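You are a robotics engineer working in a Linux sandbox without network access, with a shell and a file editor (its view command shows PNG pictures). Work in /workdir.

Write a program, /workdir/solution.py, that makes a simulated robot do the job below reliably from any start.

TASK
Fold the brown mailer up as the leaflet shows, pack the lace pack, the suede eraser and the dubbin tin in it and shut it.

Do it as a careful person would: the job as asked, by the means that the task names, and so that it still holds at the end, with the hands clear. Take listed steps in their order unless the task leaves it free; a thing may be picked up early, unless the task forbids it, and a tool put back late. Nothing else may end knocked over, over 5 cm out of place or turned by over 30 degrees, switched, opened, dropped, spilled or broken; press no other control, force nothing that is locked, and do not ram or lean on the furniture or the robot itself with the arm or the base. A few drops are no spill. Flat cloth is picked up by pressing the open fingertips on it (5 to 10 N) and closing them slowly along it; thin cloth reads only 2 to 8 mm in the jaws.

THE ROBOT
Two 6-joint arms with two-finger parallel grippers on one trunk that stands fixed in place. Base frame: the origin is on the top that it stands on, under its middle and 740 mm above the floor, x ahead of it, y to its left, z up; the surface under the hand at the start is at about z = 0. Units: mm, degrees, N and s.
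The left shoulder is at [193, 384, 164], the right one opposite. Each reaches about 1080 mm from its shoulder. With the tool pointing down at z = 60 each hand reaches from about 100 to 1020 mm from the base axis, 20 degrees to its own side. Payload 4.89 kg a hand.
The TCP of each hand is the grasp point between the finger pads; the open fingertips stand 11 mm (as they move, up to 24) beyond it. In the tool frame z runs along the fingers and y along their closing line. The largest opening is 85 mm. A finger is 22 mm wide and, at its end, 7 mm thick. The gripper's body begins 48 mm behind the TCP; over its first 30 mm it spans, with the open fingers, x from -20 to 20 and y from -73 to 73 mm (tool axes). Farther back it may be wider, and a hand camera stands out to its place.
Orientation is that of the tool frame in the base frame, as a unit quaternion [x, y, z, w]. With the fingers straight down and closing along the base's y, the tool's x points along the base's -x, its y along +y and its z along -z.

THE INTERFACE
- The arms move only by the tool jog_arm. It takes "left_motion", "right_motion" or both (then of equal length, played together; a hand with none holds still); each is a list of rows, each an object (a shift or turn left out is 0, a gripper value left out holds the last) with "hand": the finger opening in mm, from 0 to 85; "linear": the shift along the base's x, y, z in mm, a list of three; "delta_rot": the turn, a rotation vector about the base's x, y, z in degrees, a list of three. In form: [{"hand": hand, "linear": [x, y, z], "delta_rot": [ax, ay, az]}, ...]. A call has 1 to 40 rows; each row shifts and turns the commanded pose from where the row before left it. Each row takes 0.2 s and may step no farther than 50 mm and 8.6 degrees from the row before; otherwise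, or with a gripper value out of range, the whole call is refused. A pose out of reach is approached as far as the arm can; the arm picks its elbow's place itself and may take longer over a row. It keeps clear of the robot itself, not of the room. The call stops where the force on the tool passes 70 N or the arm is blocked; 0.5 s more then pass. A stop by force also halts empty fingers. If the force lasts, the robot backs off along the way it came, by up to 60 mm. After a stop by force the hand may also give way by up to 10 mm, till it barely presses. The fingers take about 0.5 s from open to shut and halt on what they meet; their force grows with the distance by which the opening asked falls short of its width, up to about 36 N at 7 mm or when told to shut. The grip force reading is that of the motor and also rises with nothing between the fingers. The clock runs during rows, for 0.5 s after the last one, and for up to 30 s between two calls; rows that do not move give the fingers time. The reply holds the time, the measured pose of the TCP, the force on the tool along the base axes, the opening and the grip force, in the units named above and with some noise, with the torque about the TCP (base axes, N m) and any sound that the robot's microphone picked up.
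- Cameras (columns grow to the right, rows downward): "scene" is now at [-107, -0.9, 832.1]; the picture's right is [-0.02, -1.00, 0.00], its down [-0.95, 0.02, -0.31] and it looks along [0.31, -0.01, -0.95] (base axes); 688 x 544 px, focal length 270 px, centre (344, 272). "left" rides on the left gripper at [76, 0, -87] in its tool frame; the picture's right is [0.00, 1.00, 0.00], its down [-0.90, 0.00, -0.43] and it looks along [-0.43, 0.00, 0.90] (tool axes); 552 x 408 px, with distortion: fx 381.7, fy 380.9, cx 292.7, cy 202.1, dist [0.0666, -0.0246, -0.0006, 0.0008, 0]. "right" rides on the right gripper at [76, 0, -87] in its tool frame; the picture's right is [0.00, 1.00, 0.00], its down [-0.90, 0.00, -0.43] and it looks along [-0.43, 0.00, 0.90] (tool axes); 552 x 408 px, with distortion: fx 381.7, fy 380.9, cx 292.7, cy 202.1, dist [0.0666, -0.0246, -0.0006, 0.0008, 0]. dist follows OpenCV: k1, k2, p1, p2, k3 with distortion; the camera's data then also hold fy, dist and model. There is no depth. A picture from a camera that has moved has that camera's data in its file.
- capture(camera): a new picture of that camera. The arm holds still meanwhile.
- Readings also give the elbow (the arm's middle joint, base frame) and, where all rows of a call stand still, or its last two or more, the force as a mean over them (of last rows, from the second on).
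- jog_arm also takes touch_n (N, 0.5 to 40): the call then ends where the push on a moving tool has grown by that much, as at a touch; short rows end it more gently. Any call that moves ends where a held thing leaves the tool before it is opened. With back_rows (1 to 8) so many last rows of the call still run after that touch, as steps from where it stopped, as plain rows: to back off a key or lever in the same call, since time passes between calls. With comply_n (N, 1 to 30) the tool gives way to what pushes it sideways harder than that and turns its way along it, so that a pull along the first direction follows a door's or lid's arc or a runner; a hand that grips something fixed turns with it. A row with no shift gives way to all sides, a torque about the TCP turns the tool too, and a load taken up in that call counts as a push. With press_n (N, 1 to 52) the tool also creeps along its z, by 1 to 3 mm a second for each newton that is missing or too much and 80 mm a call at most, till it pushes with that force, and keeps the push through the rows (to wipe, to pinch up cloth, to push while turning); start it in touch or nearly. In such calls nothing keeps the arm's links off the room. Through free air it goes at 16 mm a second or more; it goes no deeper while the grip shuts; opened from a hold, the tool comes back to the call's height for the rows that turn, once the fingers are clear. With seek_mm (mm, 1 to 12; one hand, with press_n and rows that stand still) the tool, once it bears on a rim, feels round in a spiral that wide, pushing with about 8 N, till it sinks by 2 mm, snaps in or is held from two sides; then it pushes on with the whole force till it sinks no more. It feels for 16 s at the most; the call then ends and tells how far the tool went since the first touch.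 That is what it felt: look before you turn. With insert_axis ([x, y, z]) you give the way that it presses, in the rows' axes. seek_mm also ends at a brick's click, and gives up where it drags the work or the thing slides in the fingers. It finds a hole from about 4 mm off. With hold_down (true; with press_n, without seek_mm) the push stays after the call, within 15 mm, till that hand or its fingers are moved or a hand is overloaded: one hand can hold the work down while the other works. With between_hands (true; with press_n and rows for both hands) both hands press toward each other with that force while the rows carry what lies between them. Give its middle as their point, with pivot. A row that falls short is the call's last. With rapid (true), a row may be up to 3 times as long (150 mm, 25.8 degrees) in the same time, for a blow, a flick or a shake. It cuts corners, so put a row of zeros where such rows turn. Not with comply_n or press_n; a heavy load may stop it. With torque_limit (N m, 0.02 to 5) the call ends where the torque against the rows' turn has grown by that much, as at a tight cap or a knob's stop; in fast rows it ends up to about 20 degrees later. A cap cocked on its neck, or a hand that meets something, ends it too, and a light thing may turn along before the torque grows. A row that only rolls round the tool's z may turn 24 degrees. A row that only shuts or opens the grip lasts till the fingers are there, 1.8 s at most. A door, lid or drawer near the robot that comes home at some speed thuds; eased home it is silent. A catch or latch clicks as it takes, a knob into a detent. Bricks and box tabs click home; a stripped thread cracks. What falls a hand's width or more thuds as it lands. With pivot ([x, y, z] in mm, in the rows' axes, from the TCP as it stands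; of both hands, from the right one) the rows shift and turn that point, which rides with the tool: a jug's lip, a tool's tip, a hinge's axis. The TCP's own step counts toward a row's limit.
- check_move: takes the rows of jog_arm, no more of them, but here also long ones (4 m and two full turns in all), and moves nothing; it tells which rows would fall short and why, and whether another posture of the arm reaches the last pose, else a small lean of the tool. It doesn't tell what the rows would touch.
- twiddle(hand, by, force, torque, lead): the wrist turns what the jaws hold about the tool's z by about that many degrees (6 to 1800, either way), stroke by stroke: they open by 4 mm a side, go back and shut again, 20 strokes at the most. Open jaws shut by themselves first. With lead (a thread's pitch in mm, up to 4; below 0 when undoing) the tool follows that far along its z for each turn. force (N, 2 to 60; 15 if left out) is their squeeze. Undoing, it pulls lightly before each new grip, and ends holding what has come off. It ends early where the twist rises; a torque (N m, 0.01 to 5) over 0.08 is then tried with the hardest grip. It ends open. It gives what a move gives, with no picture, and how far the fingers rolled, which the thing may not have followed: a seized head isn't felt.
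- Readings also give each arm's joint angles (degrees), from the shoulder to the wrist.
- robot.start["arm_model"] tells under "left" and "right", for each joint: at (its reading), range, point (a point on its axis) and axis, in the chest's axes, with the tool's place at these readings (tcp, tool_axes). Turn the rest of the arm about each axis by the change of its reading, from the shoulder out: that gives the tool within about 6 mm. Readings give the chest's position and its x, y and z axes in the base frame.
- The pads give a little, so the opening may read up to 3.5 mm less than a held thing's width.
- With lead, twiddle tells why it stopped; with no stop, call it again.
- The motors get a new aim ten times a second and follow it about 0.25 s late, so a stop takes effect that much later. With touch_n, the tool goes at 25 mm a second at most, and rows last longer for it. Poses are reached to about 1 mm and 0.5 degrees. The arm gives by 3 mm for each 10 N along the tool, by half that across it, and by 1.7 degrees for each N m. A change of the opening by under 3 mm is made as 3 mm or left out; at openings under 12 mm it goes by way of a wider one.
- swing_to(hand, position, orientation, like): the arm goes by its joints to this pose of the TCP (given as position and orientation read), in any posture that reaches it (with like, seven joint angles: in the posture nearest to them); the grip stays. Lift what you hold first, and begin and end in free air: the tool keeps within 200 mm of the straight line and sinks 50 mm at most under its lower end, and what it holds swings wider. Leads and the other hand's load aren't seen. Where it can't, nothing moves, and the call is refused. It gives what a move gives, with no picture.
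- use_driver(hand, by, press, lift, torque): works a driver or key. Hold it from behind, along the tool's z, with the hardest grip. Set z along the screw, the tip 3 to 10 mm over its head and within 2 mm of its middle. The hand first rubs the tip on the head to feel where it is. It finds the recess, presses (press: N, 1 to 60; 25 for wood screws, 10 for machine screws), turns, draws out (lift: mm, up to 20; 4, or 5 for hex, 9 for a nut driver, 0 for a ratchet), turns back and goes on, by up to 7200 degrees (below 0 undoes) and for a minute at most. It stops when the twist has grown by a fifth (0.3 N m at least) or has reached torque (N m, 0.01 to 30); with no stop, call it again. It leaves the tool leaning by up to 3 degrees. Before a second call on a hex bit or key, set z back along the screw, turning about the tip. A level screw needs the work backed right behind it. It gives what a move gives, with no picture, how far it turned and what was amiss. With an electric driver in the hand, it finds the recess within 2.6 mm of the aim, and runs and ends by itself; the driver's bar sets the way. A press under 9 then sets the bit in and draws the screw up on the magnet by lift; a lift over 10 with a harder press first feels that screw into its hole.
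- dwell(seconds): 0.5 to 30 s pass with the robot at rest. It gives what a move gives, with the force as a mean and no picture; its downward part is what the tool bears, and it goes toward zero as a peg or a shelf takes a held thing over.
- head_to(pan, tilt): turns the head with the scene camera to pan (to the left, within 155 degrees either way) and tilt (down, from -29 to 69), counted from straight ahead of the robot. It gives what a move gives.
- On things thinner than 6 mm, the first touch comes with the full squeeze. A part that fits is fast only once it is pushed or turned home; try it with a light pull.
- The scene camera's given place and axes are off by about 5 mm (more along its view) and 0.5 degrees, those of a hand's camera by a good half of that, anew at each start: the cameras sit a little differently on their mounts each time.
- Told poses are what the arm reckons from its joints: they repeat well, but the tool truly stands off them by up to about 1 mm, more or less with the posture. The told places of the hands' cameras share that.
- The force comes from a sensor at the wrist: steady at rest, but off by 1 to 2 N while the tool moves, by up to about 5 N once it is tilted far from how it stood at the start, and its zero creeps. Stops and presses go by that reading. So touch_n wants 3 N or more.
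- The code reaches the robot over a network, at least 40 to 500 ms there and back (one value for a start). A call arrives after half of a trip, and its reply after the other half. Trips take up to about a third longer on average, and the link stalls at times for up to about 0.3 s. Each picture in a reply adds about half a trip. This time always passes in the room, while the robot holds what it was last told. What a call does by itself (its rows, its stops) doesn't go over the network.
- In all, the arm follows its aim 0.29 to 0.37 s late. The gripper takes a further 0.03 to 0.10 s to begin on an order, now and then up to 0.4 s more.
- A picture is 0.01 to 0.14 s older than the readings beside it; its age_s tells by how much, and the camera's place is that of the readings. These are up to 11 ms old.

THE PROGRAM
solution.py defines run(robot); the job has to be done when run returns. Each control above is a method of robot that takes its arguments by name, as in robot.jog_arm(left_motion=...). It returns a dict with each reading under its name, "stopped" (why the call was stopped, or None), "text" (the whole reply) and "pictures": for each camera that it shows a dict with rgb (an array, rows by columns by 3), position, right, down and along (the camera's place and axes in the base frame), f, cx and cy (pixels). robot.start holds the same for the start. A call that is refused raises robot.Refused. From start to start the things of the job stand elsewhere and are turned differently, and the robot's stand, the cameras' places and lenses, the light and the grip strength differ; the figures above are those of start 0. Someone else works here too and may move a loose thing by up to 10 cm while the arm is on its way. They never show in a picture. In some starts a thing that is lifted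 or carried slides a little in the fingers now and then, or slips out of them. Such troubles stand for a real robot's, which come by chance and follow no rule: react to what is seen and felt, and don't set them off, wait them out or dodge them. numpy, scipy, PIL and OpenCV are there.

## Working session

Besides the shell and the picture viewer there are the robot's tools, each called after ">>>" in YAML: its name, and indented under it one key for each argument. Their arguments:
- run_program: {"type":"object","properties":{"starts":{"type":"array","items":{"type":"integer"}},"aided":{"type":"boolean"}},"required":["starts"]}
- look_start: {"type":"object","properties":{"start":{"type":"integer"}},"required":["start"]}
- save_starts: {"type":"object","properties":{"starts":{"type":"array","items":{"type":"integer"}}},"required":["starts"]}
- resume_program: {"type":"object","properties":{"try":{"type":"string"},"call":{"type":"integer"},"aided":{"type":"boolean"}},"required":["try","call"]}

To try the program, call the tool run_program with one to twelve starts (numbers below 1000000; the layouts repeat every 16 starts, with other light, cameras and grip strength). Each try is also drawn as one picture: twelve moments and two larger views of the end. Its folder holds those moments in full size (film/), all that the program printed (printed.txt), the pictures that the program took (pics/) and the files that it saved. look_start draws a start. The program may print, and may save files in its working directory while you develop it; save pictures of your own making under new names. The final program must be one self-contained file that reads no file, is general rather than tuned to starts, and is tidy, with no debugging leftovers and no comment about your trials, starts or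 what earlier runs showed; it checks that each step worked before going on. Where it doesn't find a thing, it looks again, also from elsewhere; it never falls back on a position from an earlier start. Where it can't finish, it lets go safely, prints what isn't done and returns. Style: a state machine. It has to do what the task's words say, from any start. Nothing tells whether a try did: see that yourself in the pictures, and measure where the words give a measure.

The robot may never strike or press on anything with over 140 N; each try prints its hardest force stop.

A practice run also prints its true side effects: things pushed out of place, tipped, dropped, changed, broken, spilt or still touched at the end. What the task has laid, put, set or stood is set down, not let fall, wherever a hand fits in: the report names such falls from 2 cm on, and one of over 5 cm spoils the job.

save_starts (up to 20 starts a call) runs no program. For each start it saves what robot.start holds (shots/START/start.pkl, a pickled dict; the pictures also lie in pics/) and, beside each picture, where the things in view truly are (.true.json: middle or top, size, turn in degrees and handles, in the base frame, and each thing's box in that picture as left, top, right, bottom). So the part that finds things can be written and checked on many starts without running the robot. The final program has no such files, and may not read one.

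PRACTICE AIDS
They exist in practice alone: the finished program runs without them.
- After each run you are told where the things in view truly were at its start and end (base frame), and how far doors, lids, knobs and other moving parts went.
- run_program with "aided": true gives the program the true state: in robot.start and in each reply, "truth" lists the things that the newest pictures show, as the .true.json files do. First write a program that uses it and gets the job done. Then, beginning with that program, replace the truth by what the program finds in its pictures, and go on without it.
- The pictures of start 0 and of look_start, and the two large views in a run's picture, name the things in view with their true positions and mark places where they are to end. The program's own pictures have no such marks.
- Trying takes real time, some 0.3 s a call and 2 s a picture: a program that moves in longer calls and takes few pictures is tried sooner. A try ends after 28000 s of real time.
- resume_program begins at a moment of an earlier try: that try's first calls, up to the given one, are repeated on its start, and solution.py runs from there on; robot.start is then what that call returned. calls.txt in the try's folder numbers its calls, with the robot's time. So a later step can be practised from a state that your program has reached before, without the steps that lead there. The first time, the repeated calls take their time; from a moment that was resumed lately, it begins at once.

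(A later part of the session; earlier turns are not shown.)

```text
truly, at the start (base frame, mm): brown mailer middle [101.0, -147.0, 2.0], turned -99.0 degrees; lace pack middle [164.0, 253.0, 12.0], turned -97.0 degrees; brown mailer inside top [105.0, -148.0, 3.0], turned -99.0 degrees; suede eraser middle [109.0, 258.0, 12.0], turned -92.0 degrees; dubbin tin middle [41.0, 264.0, 13.0], turned -95.0 degrees; mailer leaflet middle [597.0, -6.0, 133.0], turned -84.0 degrees; brown mailer left lid wing middle [291.0, -73.0, 2.0], turned to 0.0 degrees (shut 90.0, open 0.0); orange t-shirt middle [351.0, 300.0, 30.0], its own corners (two of the hem, then the upper outer ends) [[274.0, 321.0, 2.0], [340.0, 271.0, 4.0], [339.0, 214.0, 1.0], [296.0, 389.0, 1.0]], the middle of its top edge [450.0, 275.0, 9.0], 18% lying open; brown mailer tuck flap middle [358.0, -189.0, 2.0], turned to -0.0 degrees (shut 90.0, open 0.0); door lever middle [664.0, 661.0, 281.0], turned to -0.0 degrees (shut 0.0, open 40.0); brown mailer left back ear middle [205.0, -55.0, 2.0], turned to 0.0 degrees (shut 90.0, open 0.0); brown mailer lid middle [275.0, -176.0, 2.0], turned to -0.0 degrees (shut 90.0, open 0.0); door middle [664.0, 950.0, 259.0], turned to 0.0 degrees (shut 0.0, open 100.0); brown mailer left inner wall middle [134.0, 57.0, 2.0], turned to 0.0 degrees (shut 90.0, open 0.0); brown mailer left wall top middle [128.0, 17.0, 2.0], turned to 0.0 degrees (shut 90.0, open 0.0); brown mailer left outer wall middle [121.0, -23.0, 2.0], turned to -0.0 degrees (shut 90.0, open 0.0)
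truly, at the end (base frame, mm): orange t-shirt middle [351.0, 300.0, 30.0], its own corners (two of the hem, then the upper outer ends) [[274.0, 321.0, 2.0], [340.0, 271.0, 4.0], [339.0, 214.0, 1.0], [296.0, 389.0, 1.0]], the middle of its top edge [450.0, 275.0, 9.0], 18% lying open; brown mailer left wall top middle [310.0, 63.0, 77.0], turned to 90.5 degrees (shut 90.0, open 0.0); yellow t-shirt middle [317.0, -507.0, 30.0], its own corners (two of the hem, then the upper outer ends) [[283.0, -579.0, 2.0], [343.0, -523.0, 4.0], [399.0, -533.0, 1.0], [220.0, -545.0, 1.0]], the middle of its top edge [359.0, -414.0, 9.0], 18% lying open; brown mailer left inner wall middle [311.0, 60.0, 40.0], turned to 89.0 degrees (shut 90.0, open 0.0); brown mailer right wall top middle [330.0, -106.0, 76.0], turned to 91.8 degrees (shut 90.0, open 0.0); brown mailer lid middle [320.0, -21.0, 74.0], turned to 91.5 degrees (shut 90.0, open 0.0); brown mailer right outer wall middle [330.0, -109.0, 39.0], turned to 89.6 degrees (shut 90.0, open 0.0); brown mailer right lid wing middle [331.0, -97.0, 47.0], turned to 89.9 degrees (shut 90.0, open 0.0); brown mailer right inner wall middle [329.0, -102.0, 40.0], turned to 87.7 degrees (shut 90.0, open 0.0); brown mailer tuck flap middle [271.0, -27.0, 38.0], turned to 88.2 degrees (shut 90.0, open 0.0); brown mailer front wall middle [268.0, -27.0, 39.0], turned to 89.3 degrees (shut 90.0, open 0.0); folded blue t-shirt middle [571.0, -503.0, 31.0], turned -89.0 degrees; goods tray middle [97.0, 259.0, 6.0], turned -95.0 degrees; folded teal t-shirt middle [579.0, -498.0, 10.0], turned -91.0 degrees; mailer leaflet middle [597.0, -6.0, 133.0], turned -84.0 degrees
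truly, parts that move: brown mailer left lid wing turns from 90 (shut) to 0 (open) degrees: 0 at the start, 0 to 172 on the way, 89.5 at the end; brown mailer tuck flap turns from 90 (shut) to 0 (open) degrees: -0 at the start, -2.1 to 118.6 on the way, 88.2 at the end; door lever turns from 0 (shut) to 40 (open) degrees: -0 at the start, -0 to -0 on the way, -0 at the end; brown mailer left back ear turns from 90 (shut) to 0 (open) degrees: 0 at the start, -32.5 to 89.8 on the way, 89.5 at the end; brown mailer lid turns from 90 (shut) to 0 (open) degrees: -0 at the start, -16.1 to 91.5 on the way, 91.5 at the end; door turns from 0 (shut) to 100 (open) degrees: 0 at the start, 0 to 0 on the way, 0 at the end; brown mailer left inner wall turns from 90 (shut) to 0 (open) degrees: 0 at the start, -0.1 to 109.3 on the way, 89 at the end; brown mailer left wall top turns from 90 (shut) to 0 (open) degrees: 0 at the start, -0.2 to 99.3 on the way, 90.5 at the end

start 235: the program ran to its end; ended at 1168 s after 443 calls; force stops 0; side effects: none; picture: runs/073_start235/film.png
truly, at the start (base frame, mm): brown mailer middle [130.0, -126.0, 2.0], turned -83.0 degrees; lace pack middle [156.0, 244.0, 12.0], turned -106.0 degrees; brown mailer inside top [134.0, -125.0, 3.0], turned -83.0 degrees; suede eraser middle [102.0, 258.0, 12.0], turned -101.0 degrees; dubbin tin middle [36.0, 274.0, 13.0], turned -104.0 degrees; mailer leaflet middle [532.0, -146.0, 133.0], turned -90.0 degrees; brown mailer left lid wing middle [291.0, -1.0, 2.0], turned to 0.0 degrees (shut 90.0, open 0.0); brown mailer tuck flap middle [388.0, -94.0, 2.0], turned to -0.0 degrees (shut 90.0, open 0.0); brown mailer lid middle [305.0, -104.0, 2.0], turned to -0.0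 degrees (shut 90.0, open 0.0); orange t-shirt middle [351.0, 300.0, 30.0], its own corners (two of the hem, then the upper outer ends) [[274.0, 321.0, 2.0], [340.0, 271.0, 4.0], [339.0, 214.0, 1.0], [296.0, 389.0, 1.0]], the middle of its top edge [450.0, 275.0, 9.0], 18% lying open; brown mailer left back ear middle [203.0, -8.0, 2.0], turned to 0.0 degrees (shut 90.0, open 0.0); brown mailer back wall middle [218.0, -115.0, 2.0], turned to -0.0 degrees (shut 90.0, open 0.0); brown mailer right lid wing middle [317.0, -208.0, 2.0], turned to 0.0 degrees (shut 90.0, open 0.0); door middle [664.0, 950.0, 259.0], turned to 0.0 degrees (shut 0.0, open 100.0); brown mailer left outer wall middle [114.0, -1.0, 2.0], turned to -0.0 degrees (shut 90.0, open 0.0); brown mailer left wall top middle [109.0, 40.0, 2.0], turned to 0.0 degrees (shut 90.0, open 0.0)
truly, at the end (base frame, mm): orange t-shirt middle [351.0, 300.0, 30.0], its own corners (two of the hem, then the upper outer ends) [[274.0, 321.0, 2.0], [340.0, 271.0, 4.0], [339.0, 214.0, 1.0], [296.0, 389.0, 1.0]], the middle of its top edge [450.0, 275.0, 9.0], 18% lying open; brown mailer left wall top middle [306.0, 65.0, 77.0], turned to 90.5 degrees (shut 90.0, open 0.0); brown mailer left outer wall middle [305.0, 68.0, 39.0], turned to 89.6 degrees (shut 90.0, open 0.0); yellow t-shirt middle [317.0, -507.0, 30.0], its own corners (two of the hem, then the upper outer ends) [[283.0, -579.0, 2.0], [343.0, -523.0, 4.0], [399.0, -533.0, 1.0], [220.0, -545.0, 1.0]], the middle of its top edge [359.0, -414.0, 9.0], 18% lying open; brown mailer left inner wall middle [306.0, 61.0, 40.0], turned to 88.9 degrees (shut 90.0, open 0.0); brown mailer right wall top middle [330.0, -104.0, 76.0], turned to 92.5 degrees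 (shut 90.0, open 0.0); mailer leaflet middle [532.0, -146.0, 133.0], turned -90.0 degrees; brown mailer lid middle [318.0, -20.0, 74.0], turned to 91.5 degrees (shut 90.0, open 0.0); brown mailer right outer wall middle [330.0, -107.0, 39.0], turned to 89.6 degrees (shut 90.0, open 0.0); brown mailer right lid wing middle [331.0, -96.0, 47.0], turned to 89.9 degrees (shut 90.0, open 0.0); brown mailer back wall middle [368.0, -12.0, 39.0], turned to 91.0 degrees (shut 90.0, open 0.0); brown mailer tuck flap middle [269.0, -27.0, 38.0], turned to 88.2 degrees (shut 90.0, open 0.0); brown mailer front wall middle [266.0, -27.0, 39.0], turned to 89.3 degrees (shut 90.0, open 0.0); folded blue t-shirt middle [571.0, -503.0, 31.0], turned -89.0 degrees; goods tray middle [90.0, 261.0, 6.0], turned -104.0 degrees; folded teal t-shirt middle [579.0, -498.0, 10.0], turned -91.0 degrees
truly, parts that move: brown mailer left lid wing turns from 90 (shut) to 0 (open) degrees: 0 at the start, 0 to 172 on the way, 90.3 at the end; brown mailer tuck flap turns from 90 (shut) to 0 (open) degrees: -0 at the start, -1.2 to 118.3 on the way, 88.2 at the end; brown mailer lid turns from 90 (shut) to 0 (open) degrees: -0 at the start, -16.2 to 91.5 on the way, 91.5 at the end; brown mailer left back ear turns from 90 (shut) to 0 (open) degrees: 0 at the start, -34.9 to 90 on the way, 89.5 at the end; brown mailer back wall turns from 90 (shut) to 0 (open) degrees: -0 at the start, -0 to 150.4 on the way, 91 at the end; brown mailer right lid wing turns from 90 (shut) to 0 (open) degrees: 0 at the start, 0 to 172 on the way, 89.9 at the end; door turns from 0 (shut) to 100 (open) degrees: 0 at the start, 0 to 0 on the way, 0 at the end; brown mailer left outer wall turns from 90 (shut)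 to 0 (open) degrees: -0 at the start, -0.2 to 90.3 on the way, 89.6 at the end
```

View /workdir/runs/073_start225/film.png

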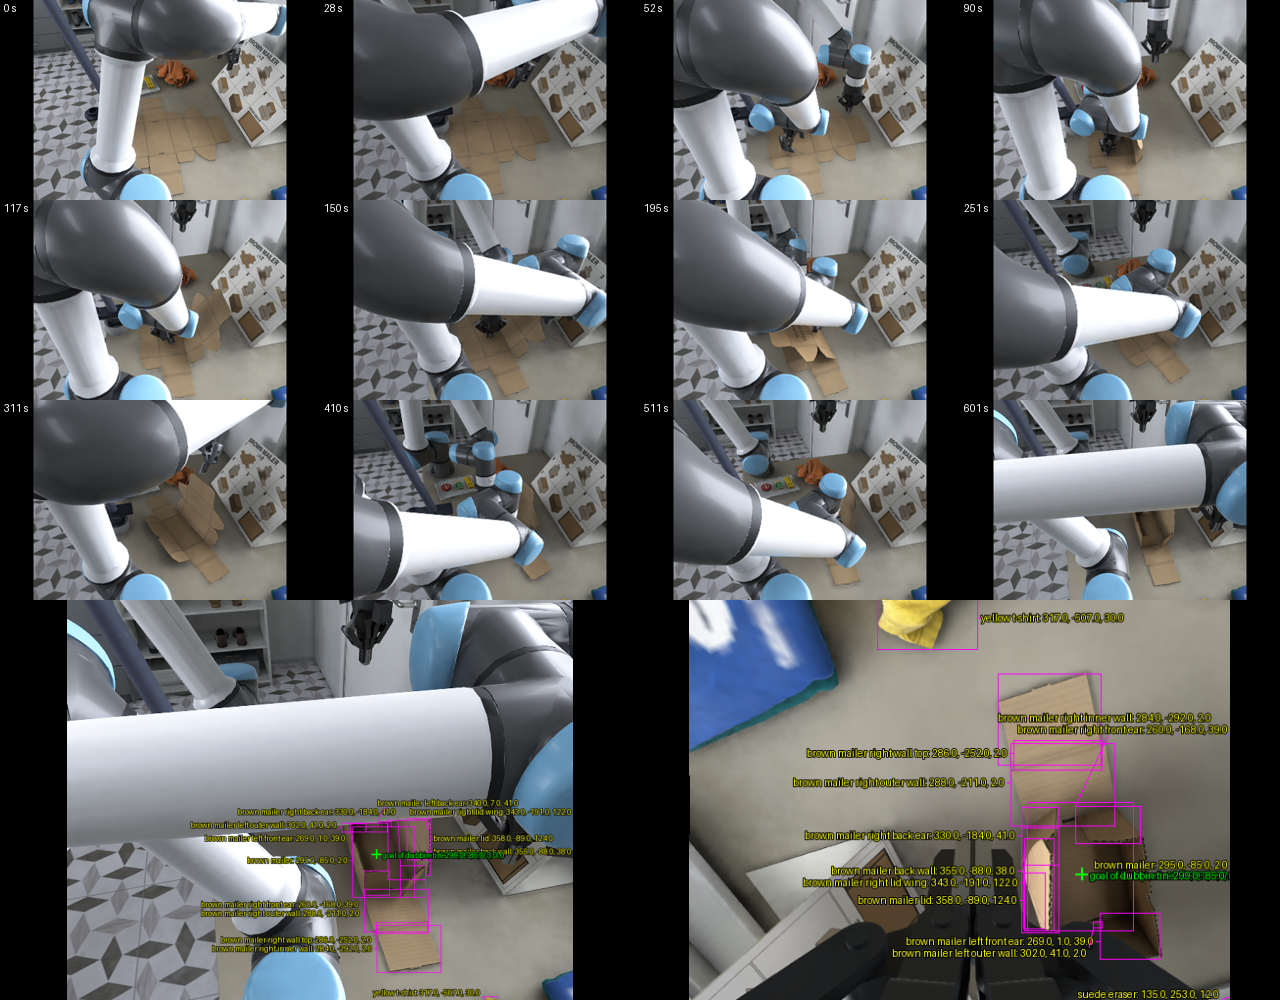

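```bash
cd /workdir && cat runs/073_start225/printed.txt && ls runs/073_start225/pics | tr '\n' ' ' && cut -c1-150 runs/073_start225/calls.txt | head -240 | awk '{printf "%s | ", $0} END{print ""}' | cut -c1-9000
```

```text
Stopping: 3 tries to fold the left ears in were not enough.
Not done: fold the left ears in, start the left wall, lock the left wall, tuck the right back ear in, start the right wall, set the right wall within reach, lock the right wall, set the box ready, pack the lace pack, pack the suede eraser, pack the dubbin tin, set the box ready, fold the left wing, fold the right wing, fold the tuck flap, tuck the lid in, press the lid home.
000_left.json 000_left.png 000_right.json 000_right.png 000_scene.json 000_scene.png 002_right.json 002_right.png 006_right.json 006_right.png 009_right.json 009_right.png 011_right.json 011_right.png 020_right.json 020_right.png 060_right.json 060_right.png 071_right.json 071_right.png 091_right.json 091_right.png 117_right.json 117_right.png 128_right.json 128_right.png 158_right.json 158_right.png 183_right.json 183_right.png 214_right.json 214_right.png 238_right.json 238_right.png 257_right.json 257_right.png 277_right.json 277_right.png 1 2.8 s jog_arm | 2 3.0 s capture | 3 6.8 s jog_arm | 4 7.8 s jog_arm | 5 8.0 s capture | 6 13.7 s jog_arm | 7 13.9 s capture | 8 18.0 s jog_arm | 9 18.2 s capture | 10 19.9 s jog_arm | 11 21.5 s jog_arm | 12 22.9 s jog_arm | 13 24.1 s jog_arm | 14 28.1 s jog_arm | 15 29.8 s jog_arm | 16 29.9 s capture | 17 33.8 s jog_arm | 18 37.8 s jog_arm | 19 38.8 s jog_arm | 20 42.5 s jog_arm | 21 44.5 s jog_arm | 22 47.8 s jog_arm | 23 52.0 s jog_arm | 24 55.5 s jog_arm | 25 56.5 s jog_arm | 26 60.1 s jog_arm | 27 61.5 s jog_arm | 28 62.9 s jog_arm | 29 64.4 s jog_arm | 30 65.4 s jog_arm | 31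 66.4 s jog_arm | 32 75.2 s jog_arm | 33 84.1 s jog_arm | 34 85.1 s jog_arm | 35 87.1 s jog_arm | 36 88.3 s jog_arm | 37 89.5 s jog_arm | 38 90.8 s jog_arm | 39 92.8 s jog_arm | 40 93.8 s jog_arm | 41 95.2 s jog_arm | 42 96.5 s jog_arm | 43 98.5 s jog_arm | 44 101.3 s jog_arm | 45 101.5 s capture | 46 106.3 s jog_arm | 47 110.3 s jog_arm | 48 113.3 s jog_arm | 49 117.1 s jog_arm | 50 118.3 s jog_arm | 51 120.6 s jog_arm | 52 124.2 s jog_arm | 53 124.4 s capture | 54 128.1 s jog_arm | 55 129.1 s jog_arm | 56 132.9 s jog_arm | 57 137.0 s jog_arm | 58 140.7 s jog_arm | 59 142.7 s jog_arm | 60 145.1 s jog_arm | 61 150.2 s jog_arm | 62 151.6 s jog_arm | 63 153.2 s jog_arm | 64 155.2 s jog_arm | 65 156.7 s jog_arm | 66 158.9 s jog_arm | 67 161.9 s jog_arm | 68 164.9 s jog_arm | 69 165.1 s capture | 70 168.4 s jog_arm | 71 171.7 s jog_arm | 72 175.7 s jog_arm | 73 179.4 s jog_arm | 74 181.4 s jog_arm | 75 184.4 s jog_arm | 76 188.5 s jog_arm | 77 195.5 s jog_arm | 78 197.5 s jog_arm | 79 199.5 s jog_arm | 80 200.8 s jog_arm | 81 203.8 s jog_arm | 82 206.8 s jog_arm | 83 208.6 s jog_arm | 84 209.8 s jog_arm | 85 211.1 s jog_arm | 86 213.3 s jog_arm | 87 215.7 s jog_arm | 88 217.1 s jog_arm | 89 222.3 s jog_arm | 90 222.4 s capture | 91 226.9 s jog_arm | 92 229.1 s jog_arm | 93 231.6 s jog_arm | 94 234.8 s jog_arm | 95 237.7 s jog_arm | 96 239.5 s jog_arm | 97 240.9 s jog_arm | 98 242.2 s jog_arm | 99 245.8 s jog_arm | 100 246.0 s capture | 101 250.7 s jog_arm | 102 254.7 s jog_arm | 103 258.1 s jog_arm | 104 260.2 s jog_arm | 105 264.6 s jog_arm | 106 268.8 s jog_arm | 107 272.3 s jog_arm | 108 273.3 s jog_arm | 109 277.8 s jog_arm | 110 279.2 s jog_arm | 111 280.6 s jog_arm | 112 282.1 s jog_arm | 113 283.3 s jog_arm | 114 284.3 s jog_arm | 115 291.3 s jog_arm | 116 294.4 s jog_arm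 | 117 295.8 s jog_arm | 118 297.8 s jog_arm | 119 301.4 s jog_arm | 120 302.4 s jog_arm | 121 303.9 s jog_arm | 122 306.1 s jog_arm | 123 309.7 s jog_arm | 124 311.2 s jog_arm | 125 311.3 s capture | 126 314.4 s jog_arm | 127 317.6 s jog_arm | 128 321.6 s jog_arm | 129 325.3 s jog_arm | 130 327.3 s jog_arm | 131 330.9 s jog_arm | 132 331.9 s jog_arm | 133 335.8 s jog_arm | 134 336.8 s jog_arm | 135 340.4 s jog_arm | 136 344.2 s jog_arm | 137 346.3 s jog_arm | 138 348.3 s jog_arm | 139 349.5 s jog_arm | 140 353.7 s jog_arm | 141 355.8 s jog_arm | 142 357.1 s jog_arm | 143 358.5 s jog_arm | 144 360.7 s jog_arm | 145 363.0 s jog_arm | 146 364.3 s jog_arm | 147 366.2 s jog_arm | 148 366.3 s capture | 149 369.7 s jog_arm | 150 373.3 s jog_arm | 151 376.5 s jog_arm | 152 378.6 s jog_arm | 153 380.2 s jog_arm | 154 383.6 s jog_arm | 155 389.2 s jog_arm | 156 390.2 s jog_arm | 157 399.1 s jog_arm | 158 400.1 s jog_arm | 159 401.3 s jog_arm | 160 402.3 s jog_arm | 161 406.6 s jog_arm | 162 407.6 s jog_arm | 163 410.4 s jog_arm | 164 416.4 s jog_arm | 165 419.9 s jog_arm | 166 421.1 s jog_arm | 167 423.1 s jog_arm | 168 425.3 s jog_arm | 169 427.7 s jog_arm | 170 429.6 s jog_arm | 171 430.8 s jog_arm | 172 432.8 s jog_arm | 173 435.4 s jog_arm | 174 438.6 s jog_arm | 175 438.8 s capture | 176 443.7 s jog_arm | 177 446.9 s jog_arm | 178 449.0 s jog_arm | 179 450.4 s jog_arm | 180 453.6 s jog_arm | 181 459.2 s jog_arm | 182 460.2 s jog_arm | 183 469.1 s jog_arm | 184 470.1 s jog_arm | 185 471.3 s jog_arm | 186 475.6 s jog_arm | 187 478.4 s jog_arm | 188 484.4 s jog_arm | 189 487.8 s jog_arm | 190 489.2 s jog_arm | 191 491.3 s jog_arm | 192 493.7 s jog_arm | 193 495.5 s jog_arm | 194 496.9 s jog_arm | 195 499.0 s jog_arm | 196 502.6 s jog_arm | 197 502.8 s capture | 198 507.7 s jog_arm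 | 199 511.0 s jog_arm | 200 513.0 s jog_arm | 201 514.4 s jog_arm | 202 517.8 s jog_arm | 203 523.5 s jog_arm | 204 532.3 s jog_arm | 205 533.3 s jog_arm | 206 534.5 s jog_arm | 207 536.0 s jog_arm | 208 538.0 s jog_arm | 209 540.6 s jog_arm | 210 542.4 s jog_arm | 211 543.6 s jog_arm | 212 545.7 s jog_arm | 213 549.3 s jog_arm | 214 549.5 s capture | 215 554.3 s jog_arm | 216 557.5 s jog_arm | 217 559.5 s jog_arm | 218 560.9 s jog_arm | 219 564.2 s jog_arm | 220 569.8 s jog_arm | 221 570.8 s jog_arm | 222 579.6 s jog_arm | 223 580.6 s jog_arm | 224 581.9 s jog_arm | 225 582.9 s jog_arm | 226 584.1 s jog_arm | 227 586.1 s jog_arm | 228 588.6 s jog_arm | 229 590.4 s jog_arm | 230 591.8 s jog_arm | 231 593.8 s jog_arm | 232 597.5 s jog_arm | 233 597.6 s capture | 234 601.2 s jog_arm | 
```

```bash
cd /workdir && sed -n 1,480p solution.py
```

```text
"""Fold the mailer, pack the three goods and shut the lid.

The job is a state machine: each state works one stroke with both hands, then the right hand's
camera measures the mailer, and the state is left only when its goal is seen or heard to hold.
"""
import re
from collections import Counter, namedtuple

import cv2
import numpy as np
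from scipy.optimize import least_squares
from scipy.spatial.transform import Rotation

X, Y, Z = np.eye(3)
LEFT, RIGHT = -1, 1
HIGH, LOW = 290.0, 95.0
BUMP = 30.0


class Failed(Exception):
    """A stroke did not go as planned."""


# ---------------------------------------------------------------- poses

def vec(*values):
    return np.array(values, float)


def unit(v):
    return v / np.linalg.norm(v)


def cosd(degrees):
    return np.cos(np.radians(degrees))


def sind(degrees):
    return np.sin(np.radians(degrees))


def spin(degrees):
    """Matrix of a rotation vector."""
    return Rotation.from_rotvec(degrees, degrees=True).as_matrix()


def bearing(azimuth, tilt=90):
    """Unit vector that leans from the vertical by tilt toward an azimuth."""
    return vec(cosd(azimuth) * sind(tilt), sind(azimuth) * sind(tilt), cosd(tilt))


def fingertip(opening):
    """How far the fingertips stand beyond the TCP."""
    return np.interp(opening, [0, 20, 40, 60, 85], [23.8, 23.9, 22.5, 18.9, 10.8])


def between(knots, count):
    """The knots of a path with count points on each leg."""
    return [point for a, b in zip(knots, knots[1:]) for point in np.linspace(a, b, count + 1)[1:]]


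class Pose(namedtuple('Pose', 'point axes offset opening')):
    """A point of the tool (offset, in tool axes) at a place, with the jaws' opening."""

    @property
    def tcp(self):
        return self.point - self.axes @ self.offset

    def shifted(self, shift):
        return self._replace(point=self.point + shift)

    def backed(self, distance):
        return self.shifted(-distance * self.axes[:, 2])

    def at_height(self, z):
        return self.shifted((z - self.point[2]) * Z)

    def opened(self, opening):
        return self._replace(opening=opening)

    def turned(self, centre, axis, degrees):
        turn = spin(axis * degrees)
        return self._replace(point=centre + turn @ (self.point - centre), axes=turn @ self.axes)


class Frame:
    """A frame on the table; side LEFT mirrors it, so one stroke serves both sides."""

    def __init__(self, x, y, yaw, z=0.0, side=RIGHT):
        self.x, self.y, self.yaw, self.z = x, y, yaw, z
        self.origin = vec(x, y, z)
        self.axes = np.column_stack([side * bearing(yaw), bearing(yaw + 90), Z])

    def mirrored(self, side):
        return Frame(self.x, self.y, self.yaw, self.z, side)

    def point(self, u, v, z):
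        return self.origin + self.axes @ vec(u, v, z)

    def way(self, u, v, z):
        return self.axes @ vec(u, v, z)

    def local(self, point):
        return (point - self.origin) @ self.axes

    def near(self, other, distance, degrees=180):
        return np.linalg.norm(self.origin - other.origin) < distance and abs(self.yaw - other.yaw) < degrees

    def tool(self, tip, camera, lean=(0, 0), lead=0.0, opening=0.0):
        """Fingertip at tip, wrist leaning (azimuth, tilt), camera toward an azimuth.

        lead moves the reference point along the tool's x, to an edge of the fingertip."""
        z = -self.axes @ bearing(*lean)
        x = self.axes @ bearing(camera)
        x = unit(x - z * (x @ z))
        return Pose(self.point(*tip), np.column_stack([x, np.cross(z, x), z]),
                    vec(lead, 0, fingertip(opening)), opening)

    def against(self, spot, normal, camera, lean=(0, 0)):
        """Shut fingertip touching a spot on a face that has this outward normal."""
        pose, normal = self.tool(spot, camera, lean), self.way(*normal)
        return pose.shifted(normal * (np.abs(normal @ pose.axes[:, :2]) @ [11, 7]))


BASE = Frame(0, 0, 0)


# ---------------------------------------------------------------- hands

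class Link:
    """The robot, its newest readings and the clicks that it has heard."""

    def __init__(self, robot):
        self.robot, self.reading, self.clicks = robot, robot.start, 0

    def call(self, control, **arguments):
        try:
            self.reading = getattr(self.robot, control)(**arguments)
        except self.robot.Refused as refusal:
            raise Failed(f'the robot refused a move: {refusal}')
        self.clicks += self.reading['text'].count('click')
        return self.reading['stopped']


class Hand:
    """One arm, moved along lists of poses."""

    def __init__(self, link, side):
        self.link, self.name = link, 'left' if side == LEFT else 'right'
        self.home = BASE.tool((350, 240 if side == LEFT else -340, HIGH), -110 * side)
        self.lowest = HIGH if side == LEFT else 130
        self.aim = self.measured(self.home).opened(float(self.read('opening')))

    def read(self, what):
        return np.array(self.link.reading[f'{self.name}_{what}'], float)

    def measured(self, like):
        """The pose that the arm reports, referred to the same tool point as like."""
        axes = Rotation.from_quat(self.read('orientation')).as_matrix()
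        return like._replace(point=self.read('position') + axes @ like.offset, axes=axes)

    def raised(self, pose):
        """The pose at the height of travel, which for the right hand sinks under the left arm."""
        return pose.at_height(max(pose.point[2], np.interp(pose.point[1], [130, 220], [HIGH, self.lowest])))

    def holds(self):
        """Whether something keeps the jaws apart; wide open ones are only splayed by a push."""
        return self.aim.opening < min(self.read('opening') - 1.5, 60)

    def track(self, poses, step, turn):
        """Poses on the way through the given ones, one for each row."""
        track, last = [], self.aim
        for pose in poses:
            start = last.tcp + last.axes @ pose.offset
            twist = Rotation.from_matrix(pose.axes @ last.axes.T).as_rotvec(degrees=True)
            count = int(max(np.linalg.norm(pose.point - start) / step, np.linalg.norm(twist) / turn)) + 1
            track += [Pose(start + share * (pose.point - start), spin(twist * share) @ last.axes, pose.offset,
                           last.opening + share * (pose.opening - last.opening))
                      for share in np.arange(1, count + 1) / count]
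            last = pose
        return track

    def rows(self, track):
        return [{'linear': (pose.tcp - last.tcp).tolist(),
                 'delta_rot': Rotation.from_matrix(pose.axes @ last.axes.T).as_rotvec(degrees=True).tolist(),
                 'hand': float(np.clip(pose.opening, 0, 85))}
                for last, pose in zip([self.aim] + track, track)]

    def jog(self, rows, **options):
        return self.link.call('jog_arm', **{self.name + '_motion': rows}, **options)

    def move(self, *poses, step=44.0, turn=8.0, holding=False, **options):
        """Follow the poses, step mm a row. Card that leaves the jaws matters only when holding."""
        track = self.track(poses, step, turn)
        while track:
            part, track = track[:40], track[40:]
            stopped = self.jog(self.rows(part), **options)
            if not stopped:
                self.aim = part[-1]
                continue
            row = re.search(r'row (\d+)', stopped)
            done = int(np.clip(int(row.group(1)), 1, len(part))) if row else len(part)
            self.aim = self.measured(part[done - 1])
            if 'left the tool' not in stopped:
                raise Failed(f'a move {stopped}')
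            if holding and not self.holds():
                raise Failed(f'the {self.name} hand lost its hold')
            track = self.track(part[done:] + track or part[-1:], step, turn)

    def fly(self, *poses, **options):
        """Move through free air and check that the arm got there; what it falls short, it goes by touch."""
        goal = poses[-1]
        for _ in range(3):
            self.move(*poses, **options)
            self.aim, poses, options = self.measured(goal), [goal], {**options, 'touch_n': BUMP}
            if np.linalg.norm(self.aim.point - goal.point) < 1.2:
                return
        if np.linalg.norm(self.aim.point - goal.point) > 4:
            raise Failed(f'the {self.name} arm cannot reach {goal.point.round()}')

    def reach(self, *poses):
        """Travel above everything and come down to the first pose; low among the walls, go by touch."""
        start, end = self.raised(self.aim), self.raised(poses[0])
        passes_shoulder = (start.point[1] - 440) * (end.point[1] - 440) < 0
        detour = [self.home.shifted(vec(40, 200, 10))] if passes_shoulder else []
        if poses[-1].point[2] > LOW:
            self.fly(start, *detour, end, *poses)
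        else:
            self.fly(start, *detour, end, poses[0].at_height(max(poses[0].point[2], LOW)))
            self.fly(*poses, step=5, touch_n=BUMP)

    def grip(self, opening):
        """Set the jaws, wait for them and return what they read."""
        self.jog([{'hand': opening}] * 4)
        self.aim = self.aim.opened(opening)
        return float(self.read('opening'))

    def pinch(self, pose, opening, approach=0):
        """Come astride one sheet of card and shut the jaws on it."""
        self.reach(pose.opened(opening).backed(approach), pose.opened(opening))
        if not 1.5 < self.grip(0) < 8:
            raise Failed('there is no card between the jaws')

    def withdraw(self):
        """Let go of the card, and draw the fingers straight back."""
        if self.raised(self.aim).point[2] < self.aim.point[2] + 10:
            return
        if self.holds():
            self.grip(min(float(self.read('opening')) + 22, 85))
        self.move(self.aim.backed(20), step=10)
        self.move(self.aim.backed(25), self.raised(self.aim.backed(25)))

    def park(self):
        """Clear the way for the other hand."""
        self.withdraw()
        if np.linalg.norm(self.aim.point - self.home.point) > 20:
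            self.reach(self.home)

    def feel(self, pose, force=3.0, step=1.0, missed=None):
        """Move toward the pose till the tool touches; missed is the complaint if it does not."""
        touched = self.jog(self.rows(self.track([pose], step, 8.0)[:40]), touch_n=force)
        self.aim = self.measured(pose)
        if touched and 'as much as was asked' not in touched:
            raise Failed(f'a move {touched}')
        if missed and not touched:
            raise Failed(missed)
        return touched

    def land(self, pose, force=3.0, above=12):
        """Come down till the fingertips touch, near the pose."""
        self.reach(pose.shifted(above * Z))
        self.feel(pose.shifted(-8 * Z), force, missed='there is nothing under the fingers')

    def bear(self, force):
        """Press down on what the fingertips touch, and keep the push."""
        self.jog([{}] * 6, press_n=force, hold_down=True, insert_axis=[0, 0, -1])
        self.aim = self.measured(self.aim)

    def hold(self, pose, force):
        """Come down on the card and keep it pressed to the table."""
        self.land(pose, 4)
        self.bear(force)

    def drag(self, pose, shift, above=12):
        """Draw what lies under the fingertip along; the fingertip slips by a fifth of the way."""
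        self.land(pose, above=above)
        down = self.aim.shifted(-2 * Z)
        self.move(down, down, down.shifted(1.25 * shift), step=5)

    def catch_edge(self, pose, way, force):
        """From beside a cut edge, press the fingertip on it so that friction can lift it."""
        if pose.point[2] < 3:
            self.land(pose.at_height(0))
            self.move(self.aim.shifted(0.35 * Z))
        else:
            self.reach(pose)
        idle = self.read('wrist_force')
        self.feel(self.aim.shifted(23 * way), step=0.7, missed='the edge of the card is not there')
        for _ in range(6):
            lack = force + (self.read('wrist_force') - idle) @ way
            if lack < 1:
                break
            self.move(self.aim.shifted(way * np.clip(0.4 * lack, 0.8, 2.5)), step=1)
        return self.aim


# ---------------------------------------------------------------- paths
# In a mailer's frame u runs to the right and v toward the lid, from the middle of the floor.

FLAT_PLACE = Frame(210, -115, -85)
FRONT_PLACE = Frame(278, -80, -72)
EAR_PLACES = {RIGHT: Frame(282, -77, -76), LEFT: Frame(295, -85, -93)}
SIDE_PLACES = {LEFT: Frame(295, -85, -93), RIGHT: Frame(290, 10, -85)}
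BOX_PLACE = Frame(315, -20, -82)
AWAY_PLACE = Frame(315, -100, -82)
SPARE_PLACE = Frame(225, 115, -90)
LEFT_ASIDE = BASE.tool((110, 760, 440), 180)
RIGHT_ARM_BASE = vec(60, -420)

SIDE_HOOK = [(264, 4, 0, 0), (256, 4, 0, 0), (243, 46, 0, 0), (221, 80, 8, 0)]
SIDE_RAISE = [(168, 108, 25, 40), (118, 122, 35, 85), (80, 125, 35, 85), (58, 119, 35, 85), (42, 103, 35, 80)]
SIDE_ABOVE = [(130, 135, 40, 60)]
SIDE_REGRIP = [(130, 72, 40, 60), (106, 72, 40, 60), (92, 86, 40, 60), (64, 86, 38, 60)]
SIDE_ROLL = [(34, 80, 35, 68), (40, 56, 20, 53), (56, 36, 5, 35), (59, 21, 0, 32)]
SIDE_SQUEEZE = [(25, 21), (19, 21), (14, 21), (11, 21), (10, 20), (9, 18.5), (8, 17), (7, 15.5), (6, 15.5), (5, 15.5),
                (4, 15.5)]
FLAP_CREASE = [(-3, 3), (-15, 30), (-28, 60), (-38, 85), (-42, 105)]
FLAP_GATHER = [(-8, 25, 24, 80), (0, 52, 24, 80), (8, 75, 24, 80), (10, 95, 22, 70), (10, 110, 20, 52),
               (10, 120, 20, 38.8), (30, 120, 0, 38.8), (47, 120, -17, 38.8), (64, 120, -34, 38.8)]
PACKING = [(98, 0), (66, 0), (55, 0.25), (45, 0.52), (36, 0.78), (28, 1)]
LID_PUSH = [(64, 36, -34, 38.8), (68, 36, -5, 62), (78, 30, 0, 62), (86, 25, 0, 62), (90, 25, 0, 62)]


def on_wall(end, angle, along, out=0.0):
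    """(v, z) of a point of the front (-1) or back (1) wall, out from its middle plane."""
    return end * (51.5 + along * cosd(angle) + out * sind(angle)), 1.6 + along * sind(angle) - out * cosd(angle)


def on_lid(lid, flap, along, out=0.0):
    """(v, z) of a point along the flap from its crease (below 0: along the lid), out from its outside."""
    angle = lid + flap * (along > 0)
    return (vec(51.5, 77.1) + 99.5 * vec(-sind(lid), cosd(lid)) + along * vec(-sind(angle), cosd(angle))
            + (out + 1.6) * vec(cosd(angle), sind(angle)))


def within_reach(M, pose):
    """The right hand's pose, shifted to the mailer's left where the wrist would be too near the arm's base."""
    room = np.linalg.norm(pose.backed(266).point[:2] - RIGHT_ARM_BASE)
    return pose.shifted(M.way(min(room - 275, 0), 0, 0))


def floor_hold_pose(M):
    return within_reach(M, M.tool((40, -8, 7), -130, (-130, 18), opening=70))


def floor_drag_pose(M):
    return within_reach(M, M.tool((20, -10, 3.2), 0, (-120, 20)))


def panel_hold_pose(M):
    return M.tool((158, 0, 3.2), 20, (20, 28), lead=11)


def side_hold_pose(M):
    return M.tool((92.3, 10, 78), 0, (0, 25))


def front_pinch_pose(M, u=50, lean=12):
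    return M.tool((u, -51.5, 42), 0, (0, lean))


def flap_pinch_pose(M, angle, u=0, lean=0):
    """Jaws on the tuck flap, with the back wall and the lid standing at this angle."""
    return M.tool((u, 51.5, 206), 0, (0, lean)).turned(M.point(0, 51.5, 1.6), np.cross(M.way(0, 1, 0), Z), angle - 90)


def chain_hook_pose(M, angle):
    """Finger behind the far end of the tuck flap."""
    camera, tilt = np.interp(angle, [40, 72], [0, 70]), np.interp(angle, [40, 50, 72], [0, 8, 34])
    return M.against((10, *on_wall(1, angle, 241)), (0, 1, 0), camera, (90, tilt)).backed(-24)


def back_push_pose(M, angle):
    along = np.interp(angle, [76, 82, 90, 100], [190, 150, 105, 58])
    tilt = np.interp(angle, [90, 100, 150], [36, 33, 0])
    return M.against((10, *on_wall(1, angle, along, 1.6)), (0, sind(angle), -cosd(angle)), 70, (90, tilt))


def front_hook_pose(M, angle, below=14):
    v, z = on_wall(-1, angle, 75.5, 1.6)
    return M.tool((-30, v, max(z - below, 2)), -90, lead=-11)


def front_push_pose(M, angle):
    lean = -90, np.interp(angle, [110, 150], [0, 10])
    return M.against((-30, *on_wall(-1, angle, 58, 1.6)), (0, -sind(angle), -cosd(angle)), -90, lean)


def ear_spot(end, angle, along, height):
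    spot = (85 + along * cosd(angle) + 1.6 * sind(angle),
            end * (51.5 - along * sind(angle) + 1.6 * cosd(angle)), height)
    return spot, (sind(angle), end * cosd(angle), 0)


def back_ear_pose(M, angle):
    """Finger low on the ear, from the side, with the gripper passing round and under the lid's wing."""
    return M.against(*ear_spot(1, angle, np.interp(angle, [20, 70], [39, 33]), 16), -10, (-9, 46.5))


def ear_tuck_pose(M, angle):
    return M.against(*ear_spot(1, angle, 30, 52), -90, (-90, 28))


def front_ear_pose(M, angle):
    return M.against(*ear_spot(-1, angle, 30, 48), 0)


def side_pose(M, u, z, lean, opening):
    """Jaws across the side wall, the inner finger's tip at (u, z)."""
    centre = (u + opening / 2 * cosd(lean), -16, z - opening / 2 * sind(lean))
    return M.tool(centre, -90, (0, lean), opening=opening)


def wing_pose(M, angle):
    spot = (77.5 + 40 * cosd(angle) + 1.6 * sind(angle), 51.5 - 40 * sind(angle) + 1.6 * cosd(angle), 125)
    lean = np.interp(angle, [40, 100, 170], [10, -55, -62]), np.interp(angle, [100, 170], [20, 32])
    return M.against(spot, (sind(angle), cosd(angle), 0), -90, lean)


def crease_pose(M, lid, flap):
    """Jaws on the tuck flap, pointing at its crease."""
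    return M.tool((42, *on_lid(lid, flap, 30, -1.6)), 0, (-90, lid + flap))


def jaws_across(M, tip, finger, lean, opening):
    """Jaws across the lid with the front (-1) or the rear (1) finger's tip at (v, z); lean is backward."""
    v, z = tip - finger * opening / 2 * vec(cosd(lean), -sind(lean))
    return M.tool((20, v, z), 0, (90, lean), opening=opening)


def gather_pose(M, lid, flap, lean, opening):
    return jaws_across(M, on_lid(lid, flap, 36), -1, lean, opening)


def lid_pose(M, lid, behind, lean, opening):
    return jaws_across(M, on_lid(lid, 0, -behind), 1, lean, opening)


def carry_pose(place, z, opening):
    """Jaws across a good whose length runs along the place's u."""
    return place.tool((0, 0, z), 0, (0, 12), opening=opening)


def packing_pose(B, u, v, z, opening):
    """Fingertips in the box, rolled so that the wrist stays over its middle."""
    pose = B.tool((u, v, z), -90, (-90, 12), opening=opening)
    return pose.turned(pose.point, B.way(0, 1, 0), -u / 2)


def view_pose(eye, target, below):
    """The hand's camera at eye, looking at target, with the picture's lower side toward below."""
    along = unit(target - eye)
    down = unit(below - along * (below @ along))
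    x, z = -0.903 * down - 0.429 * along, -0.429 * down + 0.903 * along
    axes = np.column_stack([unit(x), np.cross(down, along), unit(z)])
    tip = vec(0, 0, fingertip(85))
    return Pose(eye + axes @ (tip - vec(76, 0, -87)), axes, tip, 85.0)


# ---------------------------------------------------------------- shapes

def strip(length, near, far=None):
    return [(0, -near), (length, -(far or near)), (length, far or near), (0, near)]


def block(along, across, up):
    return np.array([(a, b, c) for a in along for b in across for c in up], float)


def mailer_panels():
```

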